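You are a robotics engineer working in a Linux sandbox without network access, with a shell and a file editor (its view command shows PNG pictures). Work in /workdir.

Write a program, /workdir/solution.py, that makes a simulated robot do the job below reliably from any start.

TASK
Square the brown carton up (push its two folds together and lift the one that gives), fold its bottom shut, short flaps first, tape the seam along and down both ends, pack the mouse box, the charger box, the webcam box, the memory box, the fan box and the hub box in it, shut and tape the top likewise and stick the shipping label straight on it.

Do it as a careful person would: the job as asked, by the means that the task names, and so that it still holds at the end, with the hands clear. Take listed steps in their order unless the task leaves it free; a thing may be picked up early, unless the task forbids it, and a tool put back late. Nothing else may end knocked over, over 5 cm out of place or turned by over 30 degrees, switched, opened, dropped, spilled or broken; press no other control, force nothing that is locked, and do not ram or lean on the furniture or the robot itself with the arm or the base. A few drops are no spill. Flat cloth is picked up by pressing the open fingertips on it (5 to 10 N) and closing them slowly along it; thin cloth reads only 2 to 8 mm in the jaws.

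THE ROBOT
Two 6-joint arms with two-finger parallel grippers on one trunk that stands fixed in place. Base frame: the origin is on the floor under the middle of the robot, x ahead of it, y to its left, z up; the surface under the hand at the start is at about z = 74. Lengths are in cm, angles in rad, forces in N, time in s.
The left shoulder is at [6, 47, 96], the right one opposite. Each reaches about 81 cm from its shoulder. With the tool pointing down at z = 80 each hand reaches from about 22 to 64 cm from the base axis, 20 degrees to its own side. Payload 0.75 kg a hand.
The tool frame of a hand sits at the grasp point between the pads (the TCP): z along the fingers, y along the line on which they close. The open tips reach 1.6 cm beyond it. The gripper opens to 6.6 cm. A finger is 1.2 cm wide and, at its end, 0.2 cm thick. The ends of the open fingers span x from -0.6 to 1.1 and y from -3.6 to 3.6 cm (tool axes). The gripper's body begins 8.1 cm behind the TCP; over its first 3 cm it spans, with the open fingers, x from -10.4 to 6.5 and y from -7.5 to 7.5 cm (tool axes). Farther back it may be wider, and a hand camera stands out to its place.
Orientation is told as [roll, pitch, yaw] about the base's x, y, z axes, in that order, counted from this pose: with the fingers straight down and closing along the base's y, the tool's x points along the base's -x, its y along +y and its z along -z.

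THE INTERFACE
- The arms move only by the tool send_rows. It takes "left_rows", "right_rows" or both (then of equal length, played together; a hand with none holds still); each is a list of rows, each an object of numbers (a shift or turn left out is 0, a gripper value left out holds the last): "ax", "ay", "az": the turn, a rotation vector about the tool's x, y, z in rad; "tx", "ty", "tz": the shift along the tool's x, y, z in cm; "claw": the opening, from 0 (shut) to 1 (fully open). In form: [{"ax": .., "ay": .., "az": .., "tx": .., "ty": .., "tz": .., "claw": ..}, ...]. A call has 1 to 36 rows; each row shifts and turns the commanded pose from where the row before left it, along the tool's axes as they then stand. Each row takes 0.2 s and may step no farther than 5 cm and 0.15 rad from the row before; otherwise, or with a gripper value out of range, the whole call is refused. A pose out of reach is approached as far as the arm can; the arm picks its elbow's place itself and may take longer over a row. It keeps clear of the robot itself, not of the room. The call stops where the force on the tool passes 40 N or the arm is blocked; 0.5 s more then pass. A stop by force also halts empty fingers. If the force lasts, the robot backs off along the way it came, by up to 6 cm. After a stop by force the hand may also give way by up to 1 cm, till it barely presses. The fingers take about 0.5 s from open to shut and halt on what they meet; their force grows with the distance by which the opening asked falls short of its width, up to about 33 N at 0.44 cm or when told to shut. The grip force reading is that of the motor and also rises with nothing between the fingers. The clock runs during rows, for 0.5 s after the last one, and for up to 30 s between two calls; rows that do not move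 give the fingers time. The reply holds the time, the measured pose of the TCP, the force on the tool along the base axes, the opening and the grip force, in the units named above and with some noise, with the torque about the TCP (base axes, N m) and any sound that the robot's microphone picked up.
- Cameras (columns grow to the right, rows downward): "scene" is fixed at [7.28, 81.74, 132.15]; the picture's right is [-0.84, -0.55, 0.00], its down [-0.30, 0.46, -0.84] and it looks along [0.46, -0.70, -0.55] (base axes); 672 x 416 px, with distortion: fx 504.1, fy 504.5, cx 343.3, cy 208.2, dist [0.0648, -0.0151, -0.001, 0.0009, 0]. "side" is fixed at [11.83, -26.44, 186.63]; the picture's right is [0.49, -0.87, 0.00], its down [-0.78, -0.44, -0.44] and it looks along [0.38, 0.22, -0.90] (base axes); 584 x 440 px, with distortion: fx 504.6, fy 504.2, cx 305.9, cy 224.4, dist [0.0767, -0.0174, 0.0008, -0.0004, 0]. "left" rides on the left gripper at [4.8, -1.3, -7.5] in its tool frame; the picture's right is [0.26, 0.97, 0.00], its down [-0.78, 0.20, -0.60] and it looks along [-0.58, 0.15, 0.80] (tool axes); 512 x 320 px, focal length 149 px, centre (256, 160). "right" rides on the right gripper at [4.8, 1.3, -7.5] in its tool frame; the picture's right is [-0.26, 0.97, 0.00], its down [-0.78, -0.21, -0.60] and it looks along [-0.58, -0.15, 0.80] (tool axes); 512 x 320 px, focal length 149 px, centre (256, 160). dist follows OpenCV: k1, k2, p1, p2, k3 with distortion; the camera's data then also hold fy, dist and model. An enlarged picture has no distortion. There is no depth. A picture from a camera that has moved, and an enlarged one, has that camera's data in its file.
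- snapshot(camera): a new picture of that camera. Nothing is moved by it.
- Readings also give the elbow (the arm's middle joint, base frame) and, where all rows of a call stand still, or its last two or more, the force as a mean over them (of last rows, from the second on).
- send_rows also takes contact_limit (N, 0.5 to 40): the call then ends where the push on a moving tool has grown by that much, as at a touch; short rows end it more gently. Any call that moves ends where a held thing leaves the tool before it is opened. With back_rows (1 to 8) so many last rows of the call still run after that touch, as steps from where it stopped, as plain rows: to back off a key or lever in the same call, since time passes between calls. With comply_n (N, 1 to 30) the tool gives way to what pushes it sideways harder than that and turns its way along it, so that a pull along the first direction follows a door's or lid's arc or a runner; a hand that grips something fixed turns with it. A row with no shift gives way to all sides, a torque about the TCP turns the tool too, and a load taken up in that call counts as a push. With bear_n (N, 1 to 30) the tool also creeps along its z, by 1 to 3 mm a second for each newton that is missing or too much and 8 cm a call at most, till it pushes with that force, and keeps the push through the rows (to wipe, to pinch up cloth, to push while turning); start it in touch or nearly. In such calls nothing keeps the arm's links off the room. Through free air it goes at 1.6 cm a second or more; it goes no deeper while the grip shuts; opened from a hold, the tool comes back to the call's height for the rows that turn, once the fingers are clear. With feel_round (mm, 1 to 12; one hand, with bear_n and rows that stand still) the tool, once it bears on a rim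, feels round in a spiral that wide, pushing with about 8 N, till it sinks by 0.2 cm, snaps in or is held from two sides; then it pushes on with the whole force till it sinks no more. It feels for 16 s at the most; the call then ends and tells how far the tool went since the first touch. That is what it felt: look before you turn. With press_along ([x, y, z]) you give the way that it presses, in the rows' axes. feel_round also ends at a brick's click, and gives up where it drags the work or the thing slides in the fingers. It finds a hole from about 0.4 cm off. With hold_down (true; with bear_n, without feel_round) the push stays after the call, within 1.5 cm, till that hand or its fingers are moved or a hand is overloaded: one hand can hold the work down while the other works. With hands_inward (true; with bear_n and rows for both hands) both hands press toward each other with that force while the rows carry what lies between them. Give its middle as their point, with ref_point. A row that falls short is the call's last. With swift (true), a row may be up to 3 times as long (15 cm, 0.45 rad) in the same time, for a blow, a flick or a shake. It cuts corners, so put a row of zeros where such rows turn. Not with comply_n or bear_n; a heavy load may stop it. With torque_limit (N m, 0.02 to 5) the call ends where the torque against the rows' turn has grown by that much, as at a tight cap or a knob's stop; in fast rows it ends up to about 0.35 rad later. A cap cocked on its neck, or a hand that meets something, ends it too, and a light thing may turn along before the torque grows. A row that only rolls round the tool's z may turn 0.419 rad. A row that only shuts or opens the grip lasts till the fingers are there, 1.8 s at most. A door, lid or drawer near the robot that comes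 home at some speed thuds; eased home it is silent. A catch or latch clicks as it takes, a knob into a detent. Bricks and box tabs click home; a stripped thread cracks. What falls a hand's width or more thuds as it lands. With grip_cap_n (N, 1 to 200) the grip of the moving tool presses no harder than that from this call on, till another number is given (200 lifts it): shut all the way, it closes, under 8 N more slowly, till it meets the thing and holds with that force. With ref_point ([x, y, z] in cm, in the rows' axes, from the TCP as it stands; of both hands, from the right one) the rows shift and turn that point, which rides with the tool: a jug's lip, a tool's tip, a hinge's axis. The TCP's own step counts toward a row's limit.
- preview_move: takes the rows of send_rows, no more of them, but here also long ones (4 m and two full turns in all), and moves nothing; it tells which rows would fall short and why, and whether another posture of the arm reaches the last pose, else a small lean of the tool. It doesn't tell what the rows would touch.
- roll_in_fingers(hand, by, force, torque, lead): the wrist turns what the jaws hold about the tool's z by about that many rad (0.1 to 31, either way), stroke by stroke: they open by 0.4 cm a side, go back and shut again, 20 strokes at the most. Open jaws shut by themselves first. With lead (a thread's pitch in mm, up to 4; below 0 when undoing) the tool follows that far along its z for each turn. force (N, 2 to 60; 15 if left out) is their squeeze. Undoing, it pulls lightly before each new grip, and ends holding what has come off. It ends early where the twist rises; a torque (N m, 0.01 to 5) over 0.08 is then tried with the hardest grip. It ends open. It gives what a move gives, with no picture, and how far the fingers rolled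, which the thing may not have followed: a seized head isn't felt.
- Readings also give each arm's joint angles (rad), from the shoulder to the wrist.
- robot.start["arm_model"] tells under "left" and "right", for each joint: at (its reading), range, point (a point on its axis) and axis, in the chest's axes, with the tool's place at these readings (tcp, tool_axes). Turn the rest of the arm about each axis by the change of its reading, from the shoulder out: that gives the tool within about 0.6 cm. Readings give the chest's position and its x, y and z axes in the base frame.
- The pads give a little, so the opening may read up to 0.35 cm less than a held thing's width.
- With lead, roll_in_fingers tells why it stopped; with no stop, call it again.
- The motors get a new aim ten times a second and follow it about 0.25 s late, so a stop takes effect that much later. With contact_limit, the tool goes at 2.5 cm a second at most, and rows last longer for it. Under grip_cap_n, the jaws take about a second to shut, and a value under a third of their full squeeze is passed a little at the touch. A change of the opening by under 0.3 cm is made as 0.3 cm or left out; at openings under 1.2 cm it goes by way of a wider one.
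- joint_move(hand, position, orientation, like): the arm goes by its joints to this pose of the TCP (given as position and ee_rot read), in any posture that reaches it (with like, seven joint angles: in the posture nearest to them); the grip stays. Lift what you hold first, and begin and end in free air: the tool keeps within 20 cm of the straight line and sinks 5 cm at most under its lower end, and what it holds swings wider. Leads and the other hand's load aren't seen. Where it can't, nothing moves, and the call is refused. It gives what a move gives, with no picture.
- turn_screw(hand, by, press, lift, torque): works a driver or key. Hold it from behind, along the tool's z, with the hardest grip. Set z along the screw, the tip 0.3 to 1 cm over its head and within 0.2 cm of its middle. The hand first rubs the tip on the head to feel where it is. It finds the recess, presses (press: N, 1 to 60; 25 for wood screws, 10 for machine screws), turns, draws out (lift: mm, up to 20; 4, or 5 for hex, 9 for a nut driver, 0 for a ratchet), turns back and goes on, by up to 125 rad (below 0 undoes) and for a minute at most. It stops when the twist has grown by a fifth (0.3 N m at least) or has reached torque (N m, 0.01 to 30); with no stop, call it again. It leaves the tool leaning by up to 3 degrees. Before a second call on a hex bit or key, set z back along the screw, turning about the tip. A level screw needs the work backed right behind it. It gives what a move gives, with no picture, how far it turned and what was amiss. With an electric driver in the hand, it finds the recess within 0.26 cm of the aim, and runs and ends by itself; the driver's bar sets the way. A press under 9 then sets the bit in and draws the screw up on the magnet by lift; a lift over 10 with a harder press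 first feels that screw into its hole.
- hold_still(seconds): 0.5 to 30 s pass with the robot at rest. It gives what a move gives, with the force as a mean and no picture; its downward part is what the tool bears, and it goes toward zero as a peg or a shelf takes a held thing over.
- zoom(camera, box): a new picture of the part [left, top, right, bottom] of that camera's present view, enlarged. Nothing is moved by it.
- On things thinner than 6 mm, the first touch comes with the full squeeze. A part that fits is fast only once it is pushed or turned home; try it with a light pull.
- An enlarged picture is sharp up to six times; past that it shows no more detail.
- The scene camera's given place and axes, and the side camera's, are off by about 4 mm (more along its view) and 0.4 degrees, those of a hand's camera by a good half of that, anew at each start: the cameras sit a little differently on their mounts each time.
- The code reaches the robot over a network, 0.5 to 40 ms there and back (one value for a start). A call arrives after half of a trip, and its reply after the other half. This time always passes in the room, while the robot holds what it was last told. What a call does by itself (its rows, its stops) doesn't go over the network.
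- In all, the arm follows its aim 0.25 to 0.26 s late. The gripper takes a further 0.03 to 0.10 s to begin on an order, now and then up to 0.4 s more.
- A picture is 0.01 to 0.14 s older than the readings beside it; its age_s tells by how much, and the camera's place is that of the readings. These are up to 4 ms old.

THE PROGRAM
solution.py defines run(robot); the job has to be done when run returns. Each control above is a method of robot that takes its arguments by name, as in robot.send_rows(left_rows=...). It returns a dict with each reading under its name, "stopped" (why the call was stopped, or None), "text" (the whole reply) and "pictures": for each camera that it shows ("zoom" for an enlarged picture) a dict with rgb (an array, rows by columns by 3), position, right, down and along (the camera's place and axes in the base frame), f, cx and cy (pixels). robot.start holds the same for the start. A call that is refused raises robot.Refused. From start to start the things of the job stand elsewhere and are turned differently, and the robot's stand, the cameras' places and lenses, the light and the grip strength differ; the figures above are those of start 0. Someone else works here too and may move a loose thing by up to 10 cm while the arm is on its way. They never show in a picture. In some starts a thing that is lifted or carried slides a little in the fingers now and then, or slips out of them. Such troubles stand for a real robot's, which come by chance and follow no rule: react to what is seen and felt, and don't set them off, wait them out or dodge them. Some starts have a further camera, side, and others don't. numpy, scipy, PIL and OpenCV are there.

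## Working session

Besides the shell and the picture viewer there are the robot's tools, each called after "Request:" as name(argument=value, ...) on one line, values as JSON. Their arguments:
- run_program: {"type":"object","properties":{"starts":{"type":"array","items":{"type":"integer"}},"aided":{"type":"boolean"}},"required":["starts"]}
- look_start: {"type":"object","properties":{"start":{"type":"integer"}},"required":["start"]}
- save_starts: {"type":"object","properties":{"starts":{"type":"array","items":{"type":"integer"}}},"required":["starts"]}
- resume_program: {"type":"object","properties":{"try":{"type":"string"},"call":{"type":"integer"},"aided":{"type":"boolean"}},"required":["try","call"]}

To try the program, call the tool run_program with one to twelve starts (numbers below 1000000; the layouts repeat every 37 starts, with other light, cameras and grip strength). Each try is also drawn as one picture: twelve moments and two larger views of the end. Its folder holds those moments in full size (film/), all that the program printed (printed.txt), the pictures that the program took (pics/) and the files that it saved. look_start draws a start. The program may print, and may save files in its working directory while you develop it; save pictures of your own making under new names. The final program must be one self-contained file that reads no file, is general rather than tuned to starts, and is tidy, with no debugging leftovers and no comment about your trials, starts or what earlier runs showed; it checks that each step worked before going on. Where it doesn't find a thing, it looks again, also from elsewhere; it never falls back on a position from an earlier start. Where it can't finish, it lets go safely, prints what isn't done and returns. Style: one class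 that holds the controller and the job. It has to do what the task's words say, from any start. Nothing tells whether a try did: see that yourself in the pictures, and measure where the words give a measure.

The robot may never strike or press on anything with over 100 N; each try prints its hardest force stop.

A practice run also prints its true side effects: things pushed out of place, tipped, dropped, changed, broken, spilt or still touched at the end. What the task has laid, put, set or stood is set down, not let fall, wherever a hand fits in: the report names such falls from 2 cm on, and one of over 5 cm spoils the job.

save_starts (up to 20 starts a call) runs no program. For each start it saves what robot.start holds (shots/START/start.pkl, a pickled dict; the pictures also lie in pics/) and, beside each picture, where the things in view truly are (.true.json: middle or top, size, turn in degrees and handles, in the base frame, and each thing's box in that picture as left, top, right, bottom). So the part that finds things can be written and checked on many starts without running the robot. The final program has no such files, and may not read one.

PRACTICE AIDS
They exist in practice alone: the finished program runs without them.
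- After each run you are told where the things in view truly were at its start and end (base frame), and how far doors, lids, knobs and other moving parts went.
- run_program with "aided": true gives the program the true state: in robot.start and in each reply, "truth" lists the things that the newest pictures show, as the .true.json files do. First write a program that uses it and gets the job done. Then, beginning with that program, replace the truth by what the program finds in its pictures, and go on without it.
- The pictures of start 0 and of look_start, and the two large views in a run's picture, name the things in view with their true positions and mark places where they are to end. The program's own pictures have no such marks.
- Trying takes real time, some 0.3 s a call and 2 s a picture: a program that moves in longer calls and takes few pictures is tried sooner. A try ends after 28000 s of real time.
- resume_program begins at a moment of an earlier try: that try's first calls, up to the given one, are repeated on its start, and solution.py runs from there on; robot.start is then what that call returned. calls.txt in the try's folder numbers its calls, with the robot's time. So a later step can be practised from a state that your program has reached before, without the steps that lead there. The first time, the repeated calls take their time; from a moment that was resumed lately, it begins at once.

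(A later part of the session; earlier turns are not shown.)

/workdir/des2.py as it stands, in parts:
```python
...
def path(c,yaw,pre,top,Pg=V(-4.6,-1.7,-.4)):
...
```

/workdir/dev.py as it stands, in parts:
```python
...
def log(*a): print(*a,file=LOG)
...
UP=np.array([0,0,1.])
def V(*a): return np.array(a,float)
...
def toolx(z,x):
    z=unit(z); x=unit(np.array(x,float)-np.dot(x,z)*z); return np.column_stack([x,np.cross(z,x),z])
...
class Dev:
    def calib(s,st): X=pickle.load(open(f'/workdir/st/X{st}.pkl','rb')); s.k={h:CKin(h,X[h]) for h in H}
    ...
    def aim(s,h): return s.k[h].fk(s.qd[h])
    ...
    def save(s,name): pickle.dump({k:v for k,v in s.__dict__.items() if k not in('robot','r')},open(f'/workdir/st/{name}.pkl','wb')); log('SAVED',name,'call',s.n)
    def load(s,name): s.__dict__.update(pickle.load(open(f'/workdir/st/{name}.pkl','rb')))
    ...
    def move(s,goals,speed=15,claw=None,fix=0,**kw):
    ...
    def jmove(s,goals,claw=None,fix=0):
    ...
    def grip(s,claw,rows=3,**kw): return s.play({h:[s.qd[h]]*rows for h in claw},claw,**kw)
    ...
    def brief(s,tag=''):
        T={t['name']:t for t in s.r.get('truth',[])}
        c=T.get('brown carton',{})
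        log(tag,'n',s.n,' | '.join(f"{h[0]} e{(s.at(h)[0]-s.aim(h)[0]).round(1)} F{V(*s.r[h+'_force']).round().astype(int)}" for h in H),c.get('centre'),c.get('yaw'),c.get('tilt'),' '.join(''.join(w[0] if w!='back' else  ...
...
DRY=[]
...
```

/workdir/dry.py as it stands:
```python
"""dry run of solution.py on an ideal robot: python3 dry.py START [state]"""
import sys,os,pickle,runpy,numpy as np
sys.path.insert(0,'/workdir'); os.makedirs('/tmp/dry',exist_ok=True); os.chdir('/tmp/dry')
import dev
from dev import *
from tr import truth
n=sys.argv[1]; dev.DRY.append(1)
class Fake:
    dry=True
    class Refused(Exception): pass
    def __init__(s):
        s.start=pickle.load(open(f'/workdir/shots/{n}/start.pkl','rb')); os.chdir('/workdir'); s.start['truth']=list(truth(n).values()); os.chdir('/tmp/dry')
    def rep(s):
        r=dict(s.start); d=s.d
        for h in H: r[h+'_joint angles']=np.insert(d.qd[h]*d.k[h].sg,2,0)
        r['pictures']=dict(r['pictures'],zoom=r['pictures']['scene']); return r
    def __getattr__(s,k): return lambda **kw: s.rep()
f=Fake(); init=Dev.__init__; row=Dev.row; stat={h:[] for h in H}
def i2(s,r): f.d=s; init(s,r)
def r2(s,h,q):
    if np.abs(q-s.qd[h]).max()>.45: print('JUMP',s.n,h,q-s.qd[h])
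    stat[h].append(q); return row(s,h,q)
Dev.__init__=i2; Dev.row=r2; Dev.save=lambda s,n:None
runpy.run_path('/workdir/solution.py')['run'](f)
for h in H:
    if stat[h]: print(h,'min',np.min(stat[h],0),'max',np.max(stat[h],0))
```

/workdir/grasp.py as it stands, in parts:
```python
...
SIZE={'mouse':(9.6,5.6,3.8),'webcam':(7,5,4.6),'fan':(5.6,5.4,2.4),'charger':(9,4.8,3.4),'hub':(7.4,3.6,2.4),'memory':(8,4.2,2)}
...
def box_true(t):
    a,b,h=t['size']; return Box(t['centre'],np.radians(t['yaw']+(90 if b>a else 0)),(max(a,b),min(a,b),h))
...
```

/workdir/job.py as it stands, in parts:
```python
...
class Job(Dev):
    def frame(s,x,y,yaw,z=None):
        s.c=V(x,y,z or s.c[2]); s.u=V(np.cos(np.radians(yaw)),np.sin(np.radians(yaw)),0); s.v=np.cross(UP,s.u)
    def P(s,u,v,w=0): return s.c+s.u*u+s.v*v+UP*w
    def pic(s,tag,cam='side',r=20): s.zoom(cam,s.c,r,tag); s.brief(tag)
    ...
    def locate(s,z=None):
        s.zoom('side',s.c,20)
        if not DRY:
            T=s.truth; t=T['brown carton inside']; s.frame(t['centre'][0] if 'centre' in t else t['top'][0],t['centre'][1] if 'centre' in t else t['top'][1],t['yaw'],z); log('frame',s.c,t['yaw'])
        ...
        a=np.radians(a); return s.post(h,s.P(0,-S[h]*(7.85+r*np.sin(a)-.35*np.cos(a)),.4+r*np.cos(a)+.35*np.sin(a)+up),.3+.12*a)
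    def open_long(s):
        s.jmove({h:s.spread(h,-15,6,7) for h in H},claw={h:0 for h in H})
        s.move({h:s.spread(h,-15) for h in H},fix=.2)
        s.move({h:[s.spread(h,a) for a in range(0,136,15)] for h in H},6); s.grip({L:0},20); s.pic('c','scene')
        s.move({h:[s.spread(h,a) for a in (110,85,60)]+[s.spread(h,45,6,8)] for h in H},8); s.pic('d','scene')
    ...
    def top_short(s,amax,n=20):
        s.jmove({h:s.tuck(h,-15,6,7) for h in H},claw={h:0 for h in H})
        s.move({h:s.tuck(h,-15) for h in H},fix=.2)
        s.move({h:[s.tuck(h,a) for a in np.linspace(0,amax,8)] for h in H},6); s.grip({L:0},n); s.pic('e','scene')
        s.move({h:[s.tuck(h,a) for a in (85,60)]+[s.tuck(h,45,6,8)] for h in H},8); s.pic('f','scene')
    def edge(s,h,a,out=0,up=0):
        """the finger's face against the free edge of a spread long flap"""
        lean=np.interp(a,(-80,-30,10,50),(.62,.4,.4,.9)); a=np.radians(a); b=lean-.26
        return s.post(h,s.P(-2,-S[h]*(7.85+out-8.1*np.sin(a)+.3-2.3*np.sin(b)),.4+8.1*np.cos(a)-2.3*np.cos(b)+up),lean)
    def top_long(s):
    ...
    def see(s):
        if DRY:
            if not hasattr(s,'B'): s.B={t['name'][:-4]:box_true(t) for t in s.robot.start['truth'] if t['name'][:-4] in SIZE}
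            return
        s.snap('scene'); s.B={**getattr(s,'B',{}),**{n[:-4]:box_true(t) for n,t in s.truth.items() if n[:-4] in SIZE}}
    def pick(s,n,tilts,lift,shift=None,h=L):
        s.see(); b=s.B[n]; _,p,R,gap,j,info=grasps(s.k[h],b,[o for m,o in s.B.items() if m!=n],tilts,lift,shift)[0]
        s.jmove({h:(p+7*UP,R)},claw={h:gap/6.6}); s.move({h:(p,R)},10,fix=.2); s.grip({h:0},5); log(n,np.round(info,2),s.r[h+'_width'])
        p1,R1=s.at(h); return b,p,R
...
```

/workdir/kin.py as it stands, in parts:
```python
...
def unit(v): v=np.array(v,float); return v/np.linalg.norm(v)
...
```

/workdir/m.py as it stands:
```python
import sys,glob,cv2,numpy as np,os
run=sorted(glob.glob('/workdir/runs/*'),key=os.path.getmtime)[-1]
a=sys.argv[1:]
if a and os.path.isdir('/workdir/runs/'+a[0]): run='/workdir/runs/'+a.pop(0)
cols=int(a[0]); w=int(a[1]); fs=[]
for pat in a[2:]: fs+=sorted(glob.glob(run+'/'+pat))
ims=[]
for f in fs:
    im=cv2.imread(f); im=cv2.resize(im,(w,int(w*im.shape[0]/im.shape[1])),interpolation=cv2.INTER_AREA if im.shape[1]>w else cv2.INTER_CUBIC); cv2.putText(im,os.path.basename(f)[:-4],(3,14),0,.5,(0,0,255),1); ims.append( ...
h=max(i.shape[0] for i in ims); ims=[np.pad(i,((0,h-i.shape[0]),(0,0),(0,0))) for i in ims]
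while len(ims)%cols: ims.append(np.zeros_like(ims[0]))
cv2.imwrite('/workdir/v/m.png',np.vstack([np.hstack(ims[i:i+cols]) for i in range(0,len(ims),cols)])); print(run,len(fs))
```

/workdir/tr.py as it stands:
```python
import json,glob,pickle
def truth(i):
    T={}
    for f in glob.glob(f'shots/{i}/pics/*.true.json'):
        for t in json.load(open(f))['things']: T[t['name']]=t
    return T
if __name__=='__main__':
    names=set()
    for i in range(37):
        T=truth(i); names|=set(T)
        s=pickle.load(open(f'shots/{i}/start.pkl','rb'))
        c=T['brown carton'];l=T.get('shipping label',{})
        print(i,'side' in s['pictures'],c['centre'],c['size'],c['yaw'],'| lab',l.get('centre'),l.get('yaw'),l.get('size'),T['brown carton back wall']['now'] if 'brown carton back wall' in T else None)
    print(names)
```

```bash
cd /workdir && for r in 016 017 028 032 042 055 056 061 062 063; do echo "=== $r"; cat runs/${r}_start4/solution.py; done; ls runs | tail -70 | tr '\n' ' '
```

```text
=== 016
import sys; sys.path.insert(0,'/workdir')
from dev import *
def run(robot):
    d=Dev(robot); d.load('d')
    c=V(45.2,.6,74); a=np.radians(-96); u=V(np.cos(a),np.sin(a),0); v=np.cross(UP,u)
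    def hand(sg,uu,z,tilt):
        zz=-UP*np.cos(tilt)+sg*u*np.sin(tilt); return c+u*uu+UP*z-zz*1.6, toolx(zz,-sg*u)
    def arc(a,r=15,push=0): a=np.radians(a); return hand(-1,11.-push+r*np.cos(a),.3+r*np.sin(a),min(1.1,.55+a*.35))
    t=np.radians(50); zz=np.sin(t)*(v*.97+u*.24)-UP*np.cos(t); R=toolx(zz,-UP); tip=c-u*2-v*12-zz*1.6
    p,R1=d.aim(L); d.move({L:(p+UP*16-u*4,R1)}); d.jmove({L:(tip-v*4-u*9+UP*19,R)}); d.move({L:[(tip-v*3+UP*6,R),(tip+UP*2,R)]},claw={L:0},fix=.3); d.brief()
    d.move({L:(tip+UP*0,R)},speed=4); d.brief()
    d.move({Rt:arc(20,14)},speed=5); d.brief('rel')
    d.zoom('scene',c+u*5+UP*6,22,'a0')
    for top in (90,110,125):
        d.move({Rt:[arc(a,13) for a in np.arange(30,top+1,5)]},speed=8); d.brief(top)
        d.zoom('scene',c+u*5+UP*6,22,f'a{top}')
        d.move({Rt:[arc(a,13) for a in np.arange(top,29,-5)]},speed=4); d.brief('rel')
        d.r=robot.hold_still(seconds=3); d.n+=1; d.brief()
    d.save('e')
=== 017
import sys; sys.path.insert(0,'/workdir')
from dev import *
def run(robot):
    d=Dev(robot); d.load('e')
    c=V(45.2,.6,74); a=np.radians(-96); u=V(np.cos(a),np.sin(a),0); v=np.cross(UP,u)
    def hand(sg,uu,z,tilt):
        zz=-UP*np.cos(tilt)+sg*u*np.sin(tilt); return c+u*uu+UP*z-zz*1.6, toolx(zz,-sg*u)
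    def arc(a,r=15,push=0): a=np.radians(a); return hand(-1,11.-push+r*np.cos(a),.3+r*np.sin(a),min(1.1,.55+a*.35))
    def wait(t): d.r=robot.hold_still(seconds=t); d.n+=1; d.brief('wait')
    for top,t in ((125,1),(125,10),(125,30),(90,30),(140,1)):
        d.move({Rt:[arc(a,13) for a in np.arange(40,top+1,5)]},speed=8); wait(t)
        d.move({Rt:[arc(a,13) for a in np.arange(top,39,-5)]},speed=8); d.brief('rel')
    wait(30)
    d.save('f')
=== 028
import sys; sys.path.insert(0,'/workdir')
from dev import *
def run(robot):
    d=Dev(robot); d.load('f')
    for h in H: d.bias[h]*=0
    yaw=np.radians(-95); u=V(np.cos(yaw),np.sin(yaw),0); v=np.cross(UP,u); c=V(45.3,.9,82.1)+.55*u
    def pic(tag): d.zoom('scene',d.c,19,tag); d.brief(tag)
    def hold(c,u,roll,back=0):
        v=np.cross(UP,u); A=ex(u*roll); b=.5
        z=v*np.cos(b)-u*np.sin(b); R=tool(z,UP*S)
        return c+A@(8*UP-11.8*v-back*z+.5*u),A@R
    S=-1
    p,R=d.aim(L); d.c=c
    d.move({L:[(p+2*UP,R),(p+2*UP-6*v,R)],Rt:[(d.aim(Rt)[0]+4*u,d.aim(Rt)[1])]*2})
    d.move({h:(d.aim(h)[0]+16*UP,d.aim(h)[1]) for h in H}); d.brief('up')
    d.move({L:(c-34*u-15*v+12*UP,d.aim(L)[1])})
    d.jmove({Rt:hold(c+12*UP,u,0,6)},claw={Rt:.7}); log(d.qd[Rt])
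    d.move({Rt:hold(c,u,0,6)}); d.move({Rt:hold(c,u,0)},8,fix=.2); pic('a')
    d.grip({Rt:0},5); pic('b')
    yaw2=np.radians(-105); u2=V(np.cos(yaw2),np.sin(yaw2),0); c2=V(41,-12,87.2)
    d.move({Rt:hold(c+5*UP,u,0)},8); pic('c')
    d.move({Rt:[hold(c+10*UP,u,-.5),hold(c2+4*UP,u2,-np.pi/2)]},10); d.c=c2+3*UP; pic('d')
    d.move({Rt:hold(c2,u2,-np.pi/2)},4); pic('e'); d.c2=c2; d.u=u2; d.save('s0')
    d.grip({Rt:.7},4)
    d.move({Rt:hold(c2,u2,-np.pi/2,8)},6); pic('f');  d.save('s1'); log([(t['name'][13:],t.get('centre'),t.get('pivot')) for t in d.r['truth'] if 'carton' in t['name']])
=== 032
import sys; sys.path.insert(0,'/workdir')
from dev import *
CAL=np.array([[-0.18,0.11,2.12,1.65,1.09,1.41],[1.04,0.9,0.57,-0.32,2.02,0.35],[0.92,-0.7,2.8,-1.78,0.63,-0.44],[1.11,0.8,0.62,-0.9,1.55,-2.23],[0.08,0.31,1.61,0.48,1.46,-1.15],[1.38,0.47,1.72,1.66,-1.16,1.22]])
PARK=V(-.3,-.4,1.95,0,1.6,0); MIR={Rt:np.ones(6),L:V(-1,1,1,-1,1,-1)}
def run(robot):
    d=Dev(robot); d.init_cams(); out=[]
    d.jmove({h:PARK*MIR[h] for h in H})
    for c in d.cams: out.append((c,None,d.snap(c)))
    out.append(('side',None,d.zoom('side',V(50,5,76),32)))
    truth=d.truth
    for h in H:
        for q in CAL:
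            d.jmove({h:q*MIR[h]})
            z=robot.zoom(camera=h,box=[76,0,436,225])['pictures']['zoom']; out.append((h,d.qm(h),z)); cv2.imwrite(f'c{len(out):02d}.png',z['rgb'][...,::-1])
        d.jmove({h:PARK*MIR[h]})
    pickle.dump((out,robot.start['truth']),open('cal.pkl','wb')); log({k:v for k,v in z.items() if k!='rgb'})
=== 042
import sys; sys.path.insert(0,'/workdir')
from job import *
def run(robot):
    d=Job(robot); d.load('t1'); d.calib(4); d.mid=0; VERB.append(1); d.way={h:np.zeros(6) for h in H}; d.load_n={h:0 for h in H}
    d.jmove({L:d.pinch(L,8)},claw={L:.7})
    d.grip({Rt:.7}); d.move({Rt:d.pinch(Rt,9)}); d.resync(Rt)
    d.move({L:d.pinch(L)},fix=.2); d.grip({L:0},5)
    d.fold_short(Rt); d.save('t2')
    d.jmove({Rt:(V(35,-30,110),d.aim(Rt)[1])})
    W=[d.pinch(L,0,1.5)]
    for f in (.33,.66,1): d.frame(39+f*.5,-2.6-f,-95+95*f); W.append(d.pinch(L,0,1.5))
    d.move({L:W+[d.pinch(L)]},8); d.grip({L:.7}); d.move({L:d.pinch(L,10)}); d.pic('a')
    if not DRY:
        T=d.truth; c=(V(*T['brown carton']['centre'])+V(*T['brown carton back wall']['centre']))/2; d.frame(c[0],c[1],T['brown carton']['yaw'])
    d.jmove({h:d.long(h,0,out=4,up=8) for h in H},claw={L:0}); log(d.qd)
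    d.move({h:d.long(h,0,out=1.5) for h in H},fix=.2); d.pic('l0')
    d.move({h:[d.long(h,a) for a in (0,15,30)] for h in H},6); d.pic('l1')
    d.move({h:[d.long(h,a,r) for a,r in ((50,6),(70,5.5),(90,4.5))] for h in H},6); d.brief('l2')
    d.move({L:d.long(L,90,4.5,on=5,up=-1)},6); d.brief('l3')
    d.move({Rt:[d.long(Rt,90,4.5,up=3),d.long(Rt,90,4.5,up=8,out=12)]}); d.pic('l4'); d.save('t3')
    d.take_gun(V(42.6,-42.5,76.9),-3); d.gun_state('g0'); log(d.qd)
    d.move({Rt:[d.gun_pose(V(54,-24,88),gunR(-d.u,.17)),d.roll(16,-4,10)]},12,fix=.2); log(d.qd); d.gun_state('g1'); d.save('t4')
    if DRY: d.move({Rt:[d.roll(12,-5,10),d.roll(12,2,10),d.roll(-12,2,55),d.roll(-12,-14,55)]})
=== 055
import sys; sys.path.insert(0,'/workdir')
from job import *
def run(robot):
    d=Job(robot); d.load('t2'); d.calib(4)
    d.jmove({Rt:(V(35,-30,110),d.aim(Rt)[1])})
    W=[d.pinch(L,0,1.5)]
    for f in (.33,.66,1): d.frame(39-f,-2.6-3.4*f,-95+95*f); W.append(d.pinch(L,0,1.5))
    d.move({L:W+[d.pinch(L)]},8); d.grip({L:.7}); d.move({L:d.pinch(L,10)}); d.locate()
    d.close_long(); d.save('t3')
    d.take_gun(V(42.6,-42.5,76.9),-3); d.locate(92.45); log('ff',d.r['right_finger_force'])
    d.move({Rt:[d.gun_pose(V(50,-24,92),gunR(-d.u,.17)),d.roll(13.8,3,10)]},10); d.regauge(); d.move({Rt:d.roll(13.8,3,10)},fix=.2); d.gun_state('0',r=9); d.save('t4')
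    d.move({Rt:d.roll(13.3,-5,10)},6)
    d.move({Rt:d.roll(7.8,-5,-3)},2); d.gun_state('a',r=9)
    d.move({Rt:d.roll(7.8,-.3,-3)},2); d.gun_state('b',r=9)
    d.move({Rt:[d.roll(12.5,-.3,8),d.roll(12.5,2.2,10),d.roll(8.5,2.2,10)]},4)
    d.move({Rt:d.roll(8.5,-.7,10)},2.5); d.gun_state('c',r=9)
    d.move({Rt:d.roll(12.5,-.7,10)},2.5); d.gun_state('d',r=9)
    d.move({Rt:[d.roll(12.5,2.2,10),d.roll(8.5,2.2,10)]},4)
    d.move({Rt:[d.roll(8.5,-.7,10),d.roll(5,-.7,10)]},2.5); d.gun_state('e',r=9)
    d.move({L:[d.post(L,d.P(-2,-1.3,1.5)),d.post(L,d.P(-2,5.5,1.5)),d.post(L,d.P(-2,5.5,-2))]},7)
    d.move({Rt:d.roll(-10.5,-.7,10)},4); d.save('t5')
    d.move({Rt:[d.roll(-11,.5,10),d.roll(-12.5,1,10),d.roll(-14,1,15)]},2.5); d.move({Rt:[d.roll(-14,0,35),d.roll(-13.5,-.7,70)]},8)
    d.move({Rt:d.roll(-9,0,70)},2.5); d.gun_state('f',r=9)
    d.move({Rt:d.roll(-9,3,70)},2.5); d.gun_state('g',r=9)
    d.move({Rt:d.roll(-9,-1,70)},2.5); d.gun_state('h',r=9); d.save('t6')
    d.move({Rt:d.roll(-14,-1,70)},2.5); d.regauge(); d.move({Rt:d.roll(-16,-4.5,40)},5)
    d.move({Rt:d.roll(-17,9,20)},6); log([l for l in d.r['text'].split('\n') if 'heard' in l]); d.gun_state('j',r=12)
    d.move({L:d.post(L,d.P(-2,16,8))})
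    d.move({Rt:d.gun_pose(V(40,-30,98),gunR(-d.u,.17))},12); d.put_gun(); d.pic('k',r=16); d.pic('l','scene',16); d.save('u0')
=== 056
import sys; sys.path.insert(0,'/workdir')
from job import *
def run(robot):
    d=Job(robot); d.load('t5'); d.calib(4); d.skew=.06
    d.move({Rt:[d.roll(-11,.5,10),d.roll(-12.5,1,10),d.roll(-14,1,15)]},2.5); d.move({Rt:[d.roll(-14,0,35),d.roll(-13,-.7,68)]},8)
    d.move({Rt:d.roll(-9.3,0,68)},2.5); d.gun_state('f',r=9)
    d.move({Rt:d.roll(-9.3,2.5,68)},2.5); d.gun_state('g',r=9)
    d.move({Rt:d.roll(-9.3,-1.5,68)},2.5); d.gun_state('h',r=9); d.save('t6')
    d.move({Rt:d.roll(-14,-3,55)},2.5); d.regauge(); d.move({Rt:d.roll(-16,-4.5,35)},5)
    d.move({Rt:d.roll(-17,9,20)},6); log([l for l in d.r['text'].split('\n') if 'heard' in l]); d.gun_state('j',r=12)
    d.move({L:d.post(L,d.P(-2,16,8))})
    d.move({Rt:d.gun_pose(V(40,-30,98),gunR(-d.u,.17))},12); d.regauge(); d.put_gun(); d.pic('k',r=16); d.pic('l','scene',16); d.save('u0')
=== 061
import sys; sys.path.insert(0,'/workdir')
from job import *
def run(robot):
    d=Job(robot); d.load('u0'); d.calib(4); d.frame(38.1,-6.4,-1)
    d.move({L:(V(36,25,105),d.aim(L)[1])})
    d.shift('mouse',36,52); d.shift('memory',46,50); d.shift('webcam',52,40)
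    d.move({L:(V(40,25,105),d.aim(L)[1])})
    d.turn_over(36,4); d.locate(83.9); d.frame(*d.c[:2],np.degrees(np.arctan(d.u[1]/d.u[0])))
    d.open_long(); d.move({Rt:(V(35,-25,105),d.aim(Rt)[1])}); d.save('u2')
    d.pack('mouse',4.4,3.3,0); d.pack('webcam',5,-3.2,0); d.pack('charger',-4.7,-3.2,0); d.pack('hub',-5,3.3,0); d.pack('memory',-4.7,-3.2,3.4); d.pic('a'); d.save('u3')
    d.top_short(113); d.top_long(); d.save('u4')
=== 062
import sys; sys.path.insert(0,'/workdir')
from job import *
def run(robot):
    d=Job(robot); d.load('u2'); d.calib(4); d.locate(83.9); d.frame(*d.c[:2],np.degrees(np.arctan(d.u[1]/d.u[0])))
    d.top_short(120,10); d.top_short(120,90); d.top_long(); d.save('u4')
=== 063
import sys; sys.path.insert(0,'/workdir')
from job import *
def run(robot):
    d=Job(robot); d.load('u2_061'); d.calib(4); d.locate(83.9); d.frame(*d.c[:2],np.degrees(np.arctan(d.u[1]/d.u[0])))
    d.top_short(132,60); log([(t['name'][13:],t.get('size'),t.get('pivot'),t.get('centre')) for t in d.r['truth'] if 'carton' in t['name']]); d.top_long(); d.save('u4')
003_start0 004_start0 006_start0 007_start0 007_start3 008_start4 009_start4 010_start4 011_start4 012_start4 013_start4 014_start4 015_start4 016_start4 017_start4 018_start11 019_start11 020_start11 021_start11 022_start11 023_start11 024_start11 025_start11 026_start4 027_start4 028_start4 029_start4 030_start4 031_start0 031_start11 031_start4 032_start11 032_start4 033_start4 034_start4 035_start4 036_start4 037_start4 038_start4 039_start4 040_start4 041_start11 041_start4 042_start4 043_start4 044_start4 045_start4 046_start4 047_start4 048_start4 049_start4 050_start4 051_start4 052_start4 053_start4 054_start4 055_start4 056_start4 057_start4 058_start4 059_start4 060_start4 061_start4 062_start4 063_start4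 
```

```bash
cd /workdir && ./lg; python3 m.py 3 520 'e.png' 'f.png' 'g.png' 'h.png' 'i10.png' 'i30.png'
```

```text
frame [36.4  3.8 83.9] 180.0
e n 292 l e[ 0.3 -0.2  0.3] F[-4  3  3] | r e[ 0.1 -0.1  0.1] F[1 0 4] [36.5, -4.3, 79.2] 180.0 90 fbf=90 lbf=90 ltf=127 lw=90 rbf=90 rtf=131 rw=90
f n 294 l e[ 0.1 -0.  -0.4] F[ 0  1 -3] | r e[ 0.2 -0.2 -0.3] F[ 0 -1 -4] [36.5, -4.3, 79.2] 180.0 90 ktf=-78 kw=90 ftf=-79 ltf=76 lw=90 rtf=79 rw=90
[('', [22.0, 10.1, 0.4], None, [36.5, -4.3, 79.2]), ('inside', [20.8, 14.8], None, None), ('right top flap', None, [25.3, 4.0, 83.9], [29.3, 4.0, 84.7]), ('left top flap', None, [47.7, 3.9, 83.9], [43.8, 3.9, 84.9]), ('front top flap', None, [36.5, -4.3, 84.3], [36.4, -8.2, 85.1]), ('right wall', None, [25.5, -4.0, 79.2], [25.3, 4.0, 79.2]), ('back top flap', None, [36.6, 12.1, 84.3], [36.6, 16.1, 85.1]), ('left wall', None, [47.6, 11.9, 79.2], [47.7, 3.9, 79.2]), ('back wall', None, [25.6, 12.0, 79.2], [36.6, 12.1, 79.2])]
g n 299 l e[0.2 0.2 0.1] F[-6  7  2] | r e[ 0.5 -0.5  0.2] F[-3 -8  2] [36.7, -4.4, 79.2] -180.0 90 kbf=90 ktf=-27 kw=90 fbf=90 ftf=-30 ltf=76 rtf=79
h n 301 l e[ 0.1  0.3 -0.2] F[-5  7 -2] | r e[ 0.2 -0.4  0. ] F[-5 -8  0] [36.7, -4.4, 79.2] -180.0 90 ktf=3 kw=90 fbf=90 ftf=1 ltf=76 rtf=79 rw=90
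i10 n 303 l e[ 0.8  0.9 -0.2] F[-4 23  5] | r e[ 1.1 -1.1 -0.2] F[ -5 -23   5] [36.6, -4.6, 79.2] -180.0 90 kbf=90 ktf=11 kw=90 fbf=90 ftf=12 ltf=76 rtf=79
STOP 304 stopped in row 4 (left hand): the force on the tool passed its limit at 43 N (the readings are from after the stop); the commanded pose is now the measured one
i30 n 305 l e[0. 0. 0.] F[3 2 0] | r e[0. 0. 0.] F[ 3 -2 -2] [36.6, -4.5, 79.2] -180.0 90 kbf=90 ktf=11 kw=90 fbf=90 ftf=12 ltf=77 rtf=79
SAVED u4 call 305
/workdir/runs/063_start4 6
```

View /workdir/v/m.png

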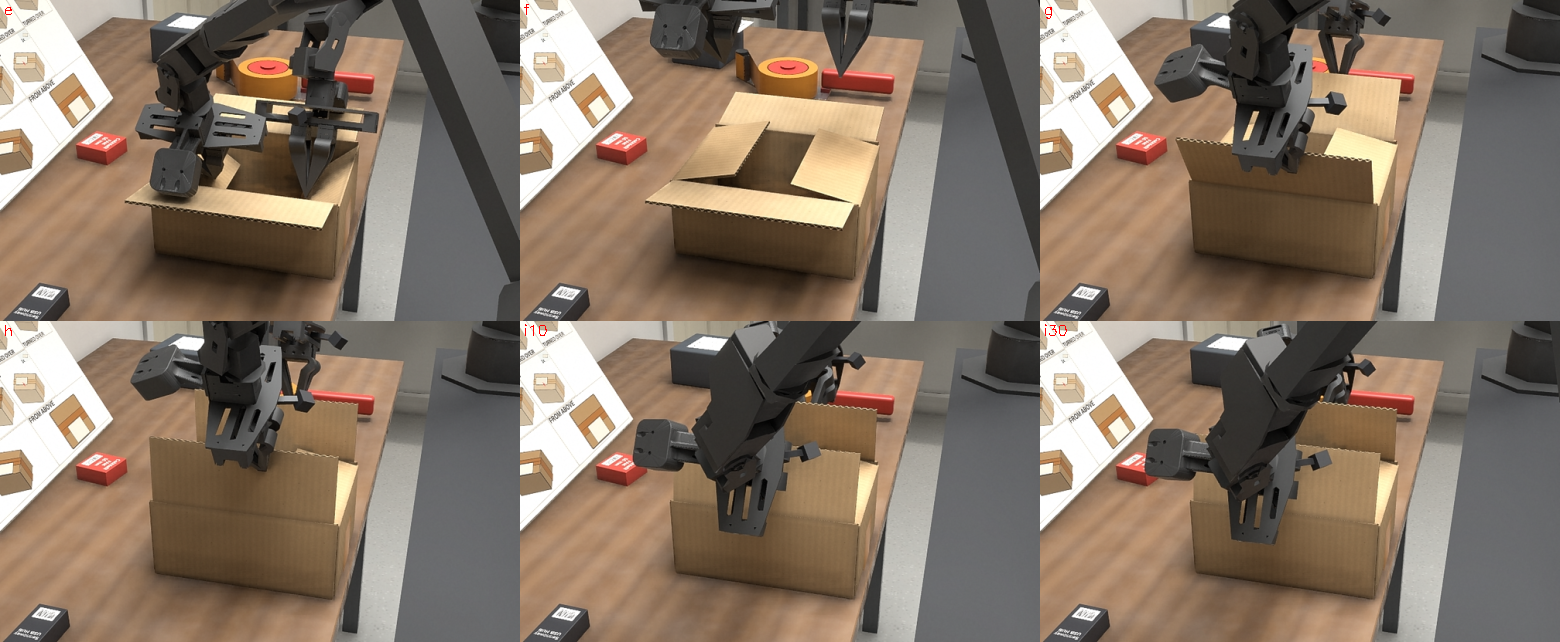

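View /workdir/start0/pics/000_scene.png

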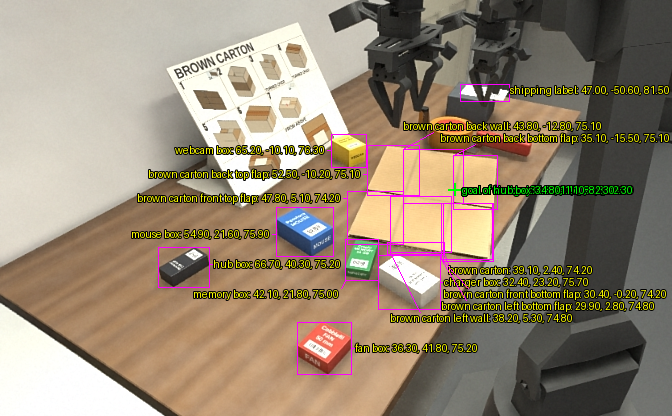

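View /workdir/start0/pics/000_side.png

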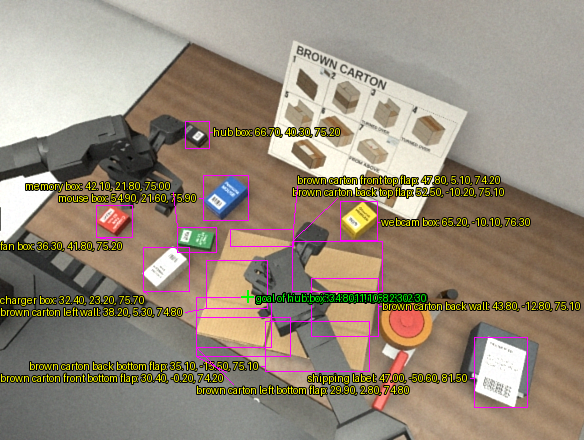

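```bash
cd /workdir
cat >> job.py <<'E'
    def lay(s,n,edge,x,roll,e,lift,side=0):
        """set item n down with the middle of a bottom edge (rolled) or of its bottom at edge=(u,v,floor)"""
        b,p,R=s.pick(n,[(0,0,0)],lift,e); t=p[2]-74; R1=toolx(-UP,x); q=s.P(*edge[:2]); q[2]=74.8+edge[2]
        if roll is not None:
            o,a=roll; A=ex(np.cross(o,UP)*np.radians(a)); R1=A@R1; q=q+A@o*b.size[1]/2
        q=q+R1@V(e,0,-t); hi=V(*(q+side*s.v)[:2],93); ent=hi+s.v*(19-(hi-s.c)@s.v)-s.u*((hi-s.c)@s.u)*.5
        s.move({L:(V(*p[:2],93),R)}); s.jmove({L:(ent,R1)}); s.move({L:(hi,R1)}); d=5.6 if side else 4
        s.move({L:(q+d*UP+side*s.v,R1)},10,fix=.15); s.move({L:[(q+d*UP,R1),(q,R1)]},4); s.brief('set')
        s.grip({L:min(1,(b.size[1]+.8)/6.6)}); s.move({L:[(q-4*R1[:,2],R1),(V(*(q-4*R1[:,2])[:2],93),R1),(ent,R1)]},12); s.see()
        if not DRY: s.relocate(); log(n,np.array([s.u,s.v,UP])@(s.B[n].c-s.c)+[0,0,9.1-b.size[2]/2],np.degrees(s.B[n].yaw))
        del s.B[n]
    def relocate(s):
        s.locate(83.9); s.frame(*s.c[:2],np.degrees(np.arctan(s.u[1]/s.u[0])))
        if not DRY: s.B={**getattr(s,'B',{}),**{n[:-4]:box_true(t) for n,t in s.truth.items() if n[:-4] in SIZE}}
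    def shove(s,x,y,yaw=0):
        def pose(c,a,out): v=Rz(a)@V(0,1,0); z=unit(-v-.36*UP); return V(*c[:2],78.6)+v*(8.6+out)-1.6*z,toolx(z,-UP)
        a=np.arctan2(s.u[1],s.u[0]); p,R=pose(s.c,a,12)
        s.jmove({L:(p+14*UP,R)},claw={L:1}); s.move({L:[(p,R),pose(s.c,a,1)]},10,fix=.2); s.move({L:[pose(s.c,a,0),pose(V(x,y),yaw,0)]},4)
        p,R=pose(V(x,y),yaw,12); s.move({L:[(p,R),(p+14*UP,R)]},10)
E
sed -i 's/def open_long(s):/def open_long(s,top=135):/; s/for a in range(0,136,15)/for a in range(0,top+1,15)/' job.py
cat > solution.py <<'E'
import sys; sys.path.insert(0,'/workdir')
from job import *
def run(robot):
    d=Job(robot); d.load('u2_061'); d.calib(4); d.relocate()
    d.open_long(150); d.move({Rt:(V(35,-25,105),d.aim(Rt)[1])}); d.relocate()
    d.lay('hub',(4.4,3.3,0),d.v,(d.u,25),-2.2,.8)
    d.lay('memory',(-4.4,-1.5,0),d.v,(-d.u,25),0,.7)
    d.lay('webcam',(0,3.1,0),-d.u,(d.v,18),1.8,2.4,-1.2)
    d.lay('mouse',(0,-3.15,-.3),d.v,None,0,1.6,1.5)
    d.lay('charger',(0,-2.5,3.5),d.v,None,0,1.2); d.pic('a'); d.save('u3')
    d.top_short(149,75); d.move({Rt:(V(35,-30,105),d.aim(Rt)[1])}); d.save('u3b')
    d.shove(38,-6); d.relocate(); d.save('u3c')
    d.top_long(); d.save('u4')
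E
python3 dry.py 4; cat /tmp/dry/log.txt | tail -5
```

```text
left min [-1.01 -0.07  0.76 -2.07  0.53 -2.23] max [0.2  0.95 2.3  0.46 1.79 2.9 ]
right min [-0.09 -0.22  1.12  0.08  0.53 -0.65] max [1.21 0.69 2.09 1.66 1.51 2.7 ]
g n 363 l e[0. 0. 0.] F[0 0 0] | r e[0. 0. 0.] F[0 0 1] [44.5, 1.3, 74.2] -91.0 0 kbf=0 ktf=0 kw=178 fbf=0 lbf=0 ltf=0 lw=2
h n 365 l e[0. 0. 0.] F[0 0 0] | r e[0. 0. 0.] F[0 0 1] [44.5, 1.3, 74.2] -91.0 0 kbf=0 ktf=0 kw=178 fbf=0 lbf=0 ltf=0 lw=2
i10 n 367 l e[0. 0. 0.] F[0 0 0] | r e[0. 0. 0.] F[0 0 1] [44.5, 1.3, 74.2] -91.0 0 kbf=0 ktf=0 kw=178 fbf=0 lbf=0 ltf=0 lw=2
i30 n 369 l e[0. 0. 0.] F[0 0 0] | r e[0. 0. 0.] F[0 0 1] [44.5, 1.3, 74.2] -91.0 0 kbf=0 ktf=0 kw=178 fbf=0 lbf=0 ltf=0 lw=2
i60 n 371 l e[0. 0. 0.] F[0 0 0] | r e[0. 0. 0.] F[0 0 1] [44.5, 1.3, 74.2] -91.0 0 kbf=0 ktf=0 kw=178 fbf=0 lbf=0 ltf=0 lw=2
```

Request:
resume_program(try="061_start4", call=282, aided=true)

```text
start 4: the program ran to its end; ended at 799 s after 120 calls; force stops 0; side effects: parcel back top is still touched; parcel front top is still touched; picture: runs/064_start4/film.png
truly, at the start (base frame, cm): brown carton middle [44.5, 1.3, 74.2], turned -91.0 degrees; mouse box middle [33.2, 18.3, 75.9], turned -71.0 degrees; brown carton inside top [40.0, 1.3, 82.3], turned -91.0 degrees; charger box middle [42.4, 34.0, 75.7], turned -69.0 degrees; webcam box middle [63.4, 16.1, 76.3], turned -46.0 degrees; memory box middle [45.3, 21.3, 75.0], turned 156.0 degrees; fan box middle [65.4, -11.1, 75.2], turned 79.0 degrees; hub box middle [55.2, 27.7, 75.2], turned -3.0 degrees; shipping label middle [64.2, -56.7, 81.5], turned -97.0 degrees; brown carton back bottom flap middle [35.2, -14.6, 75.1], turned to 0.0 degrees (shut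 90.0, open 0.0); brown carton back wall middle [44.3, -14.7, 75.1], turned to 178.0 degrees (shut 90.0, open 0.0); brown carton front bottom flap middle [35.3, 1.4, 74.2], turned to 0.0 degrees (shut 90.0, open 0.0); brown carton left bottom flap middle [35.8, 4.4, 74.8], turned to 0.0 degrees (shut 90.0, open 0.0); brown carton left wall middle [44.5, 4.3, 74.8], turned to 2.0 degrees (shut 90.0, open 0.0); brown carton back top flap middle [53.4, -14.8, 75.1], turned to 0.0 degrees (shut 90.0, open 0.0); brown carton left top flap middle [53.3, 4.2, 74.8], turned to 0.0 degrees (shut 90.0, open 0.0)
truly, at the end (base frame, cm): brown carton middle [38.8, -23.4, 79.2], turned -177.0 degrees; mouse box middle [38.5, -17.4, 76.2], turned -179.0 degrees; charger box middle [38.4, -17.8, 79.8], turned -176.0 degrees; webcam box middle [37.7, -10.0, 77.8], turned -89.0 degrees; memory box middle [31.6, -16.8, 75.7], turned -177.0 degrees; fan box middle [65.4, -11.1, 75.2], turned 79.0 degrees; hub box middle [43.6, -11.5, 75.9], turned 1.0 degrees; shipping label middle [64.2, -56.7, 81.5], turned -97.0 degrees; brown carton back top flap middle [37.7, -3.6, 82.2], turned to -121.5 degrees (shut 90.0, open 0.0); brown carton right top flap middle [31.2, -15.7, 83.9], turned to 90.1 degrees (shut 90.0, open 0.0); brown carton back wall middle [37.9, -7.1, 79.2], turned to 90.0 degrees (shut 90.0, open 0.0); brown carton front top flap middle [38.5, -19.4, 84.3], turned to 90.3 degrees (shut 90.0, open 0.0); brown carton left top flap middle [45.4, -14.8, 83.9], turned to 90.1 degrees (shut 90.0, open 0.0); brown carton right wall middle [27.1, -15.9, 79.2], turned to 90.0 degrees (shut 90.0, open 0.0); brown carton back bottom flap middle [38.1, -11.1, 74.2], turned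 to 90.0 degrees (shut 90.0, open 0.0); brown carton right bottom flap middle [31.2, -15.7, 74.5], turned to 89.7 degrees (shut 90.0, open 0.0)
truly, parts that move: brown carton back bottom flap turns from 90 (shut) to 0 (open) degrees: 0 at the start, 0 to 90 on the way, 90 at the end; brown carton back wall turns from 90 (shut) to 0 (open) degrees: 178 at the start, 90 to 178 on the way, 90 at the end; brown carton front bottom flap turns from 90 (shut) to 0 (open) degrees: 0 at the start, 0 to 90.1 on the way, 90 at the end; brown carton left bottom flap turns from 90 (shut) to 0 (open) degrees: 0 at the start, 0 to 89.8 on the way, 89.7 at the end; brown carton left wall turns from 90 (shut) to 0 (open) degrees: 2 at the start, 2 to 90 on the way, 90 at the end; brown carton back top flap turns from 90 (shut) to 0 (open) degrees: 0 at the start, -150.8 to 0 on the way, -121.5 at the end; brown carton left top flap turns from 90 (shut) to 0 (open) degrees: 0 at the start, 0 to 141.9 on the way, 90.1 at the end; brown carton right top flap turns from 90 (shut) to 0 (open) degrees: -0 at the start, -0 to 145.9 on the way, 90.1 at the end
```

```bash
cd /workdir; ./lg; python3 m.py 3 520 'a.png' 'e.png' 'f.png' 'g.png' 'i30.png' 'i60.png'
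```

```text
frame [36.4  3.8 83.9] 180.0
c n 291 l e[ 0.2 -0.1  0.2] F[-3  6  3] | r e[ 0.4 -0.   0.2] F[-3 -5  5] [36.5, -4.4, 79.2] 180.0 90 kbf=90 ktf=-151 kw=90 fbf=90 ftf=-150 lbf=90 rbf=90
d n 293 l e[-0.  -0.  -0.2] F[-1  1 -3] | r e[ 0.  -0.1 -0.2] F[ 0  0 -4] [36.4, -4.4, 79.2] 180.0 90 ktf=-90 kw=90 fbf=90 ftf=-90 ltf=1 rtf=-0 rw=90
frame [36.5  3.7 83.9] 180.0
hub [ 0.   0.   0.  -2.2  1. ] 3.5
set n 304 l e[-0.1 -0.  -0.1] F[ 1 -1  2] | r e[-0.1 -0.4 -0. ] F[1 1 0] [36.4, -4.4, 79.2] 180.0 90 kbf=90 kw=90 fbf=90 lbf=90 ltf=1 lw=90 rbf=90
frame [36.5  3.7 83.9] 180.0
hub [ 5.2  3.5 -0.1] 88.0
memory [0. 0. 0. 0. 1.] 4.03
set n 320 l e[-0.4  0.1 -0.2] F[1 1 3] | r e[-0.2 -0.4  0.2] F[1 0 1] [36.4, -4.4, 79.2] 180.0 90 kbf=90 kw=90 fbf=90 lbf=90 rbf=90 rtf=-0 rw=90
frame [36.5  3.7 83.9] 180.0
memory [-6.8 -1.1 -0.1] 269.0
webcam [0.  0.  0.  1.8 1. ] 4.92
set n 336 l e[ 0.3 -0.1  0.9] F[-1  0  9] | r e[-0.2 -0.4  0.2] F[ 0  1 -1] [36.5, -4.5, 79.2] 179.0 90 kbf=90 ktf=-90 kw=90 fbf=90 lbf=90 rbf=90 rw=90
frame [36.6  3.8 83.9] 180.0
webcam [-0.1  4.6  0.9] 3.0000000000000004
mouse [0. 0. 0. 0. 1.] 5.45
set n 353 l e[0.1 0.3 0.2] F[-1  3 10] | r e[-0.3 -0.3  0.3] F[0 0 0] [36.7, -4.8, 79.2] -179.0 90 kbf=90 kw=90 fbf=90 lbf=90 lw=90 rbf=90 rw=90
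frame [36.5  3.4 83.9] -179.0
mouse [ 0.06 -2.2  -0.4 ] 269.0
charger [0. 0. 0. 0. 1.] 4.75
set n 369 l e[ 0.1 -0.1  0.4] F[ 1 -1  1] | r e[-0.3 -0.4  0.4] F[0 0 0] [36.7, -4.8, 79.2] -179.0 90 kbf=90 kw=90 fbf=90 ftf=-89 lbf=90 rbf=90 rw=90
frame [36.5  3.4 83.9] -179.0
charger [-0.04 -2.5   3.3 ] -88.0
a n 374 l e[-0.1 -0.2  0.1] F[ 6 -3  0] | r e[-0.3 -0.4  0.4] F[1 0 0] [36.7, -4.8, 79.2] -179.0 90 kbf=90 ktf=-90 kw=90 ltf=1 lw=90 rtf=-0 rw=90
SAVED u3 call 374
e n 381 l e[-0.2 -0.3  0.1] F[-4  2  4] | r e[ 0.3 -0.3 -0.1] F[ 2 -1  3] [36.7, -4.8, 79.2] -179.0 90 fbf=90 lbf=90 ltf=142 lw=90 rbf=90 rtf=146 rw=90
f n 383 l e[-0.   0.  -0.3] F[-1  0 -4] | r e[ 0.1 -0.2 -0.3] F[ 0 -1 -3] [36.7, -4.8, 79.2] -179.0 90 ktf=-90 kw=90 ftf=-90 ltf=86 lw=90 rtf=89 rw=90
SAVED u3b call 384
frame [36.7 -5.9 83.9] -180.0
SAVED u3c call 389
g n 394 l e[ 0.6  1.5 -0.2] F[-9 26  8] | r e[ 0.7 -1.3  0.1] F[ -7 -19  12] [37.1, -13.1, 79.2] 179.0 90 kbf=90 ktf=-65 kw=90 ftf=-47 ltf=86 rtf=88 rw=90
h n 396 l e[0.3 0.4 0.1] F[-5 11  2] | r e[ 0.2 -0.5 -0. ] F[-4 -6 -1] [37.3, -17.5, 79.2] 180.0 90 ktf=-54 kw=90 fbf=90 ftf=32 ltf=86 rbf=90 rtf=88 rw=90
i10 n 398 l e[0.2 0.1 0. ] F[-4 10  2] | r e[ 0.3 -0.2  0.2] F[-4 -4  4] [37.8, -21.7, 79.2] -178.0 90 ktf=-75 kw=90 fbf=90 ftf=47 ltf=87 rbf=90 rtf=88 rw=90
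i30 n 400 l e[ 0.1  0.1 -0.1] F[-3 10  3] | r e[ 0.3 -0.2  0.1] F[-3 -6  4] [38.2, -24.0, 79.2] -177.0 90 kbf=90 ktf=-86 kw=90 ftf=48 ltf=87 rtf=88 rw=90
i60 n 402 l e[ 0.1 -0.   0.2] F[-2  6  4] | r e[ 1.2 -0.   2.7] F[-11 -18  33] [38.8, -23.4, 79.2] -177.0 90 kbf=90 ktf=-121 kw=90 ftf=90 ltf=90 rtf=90 rw=90
SAVED u4 call 402
/workdir/runs/064_start4 6
```

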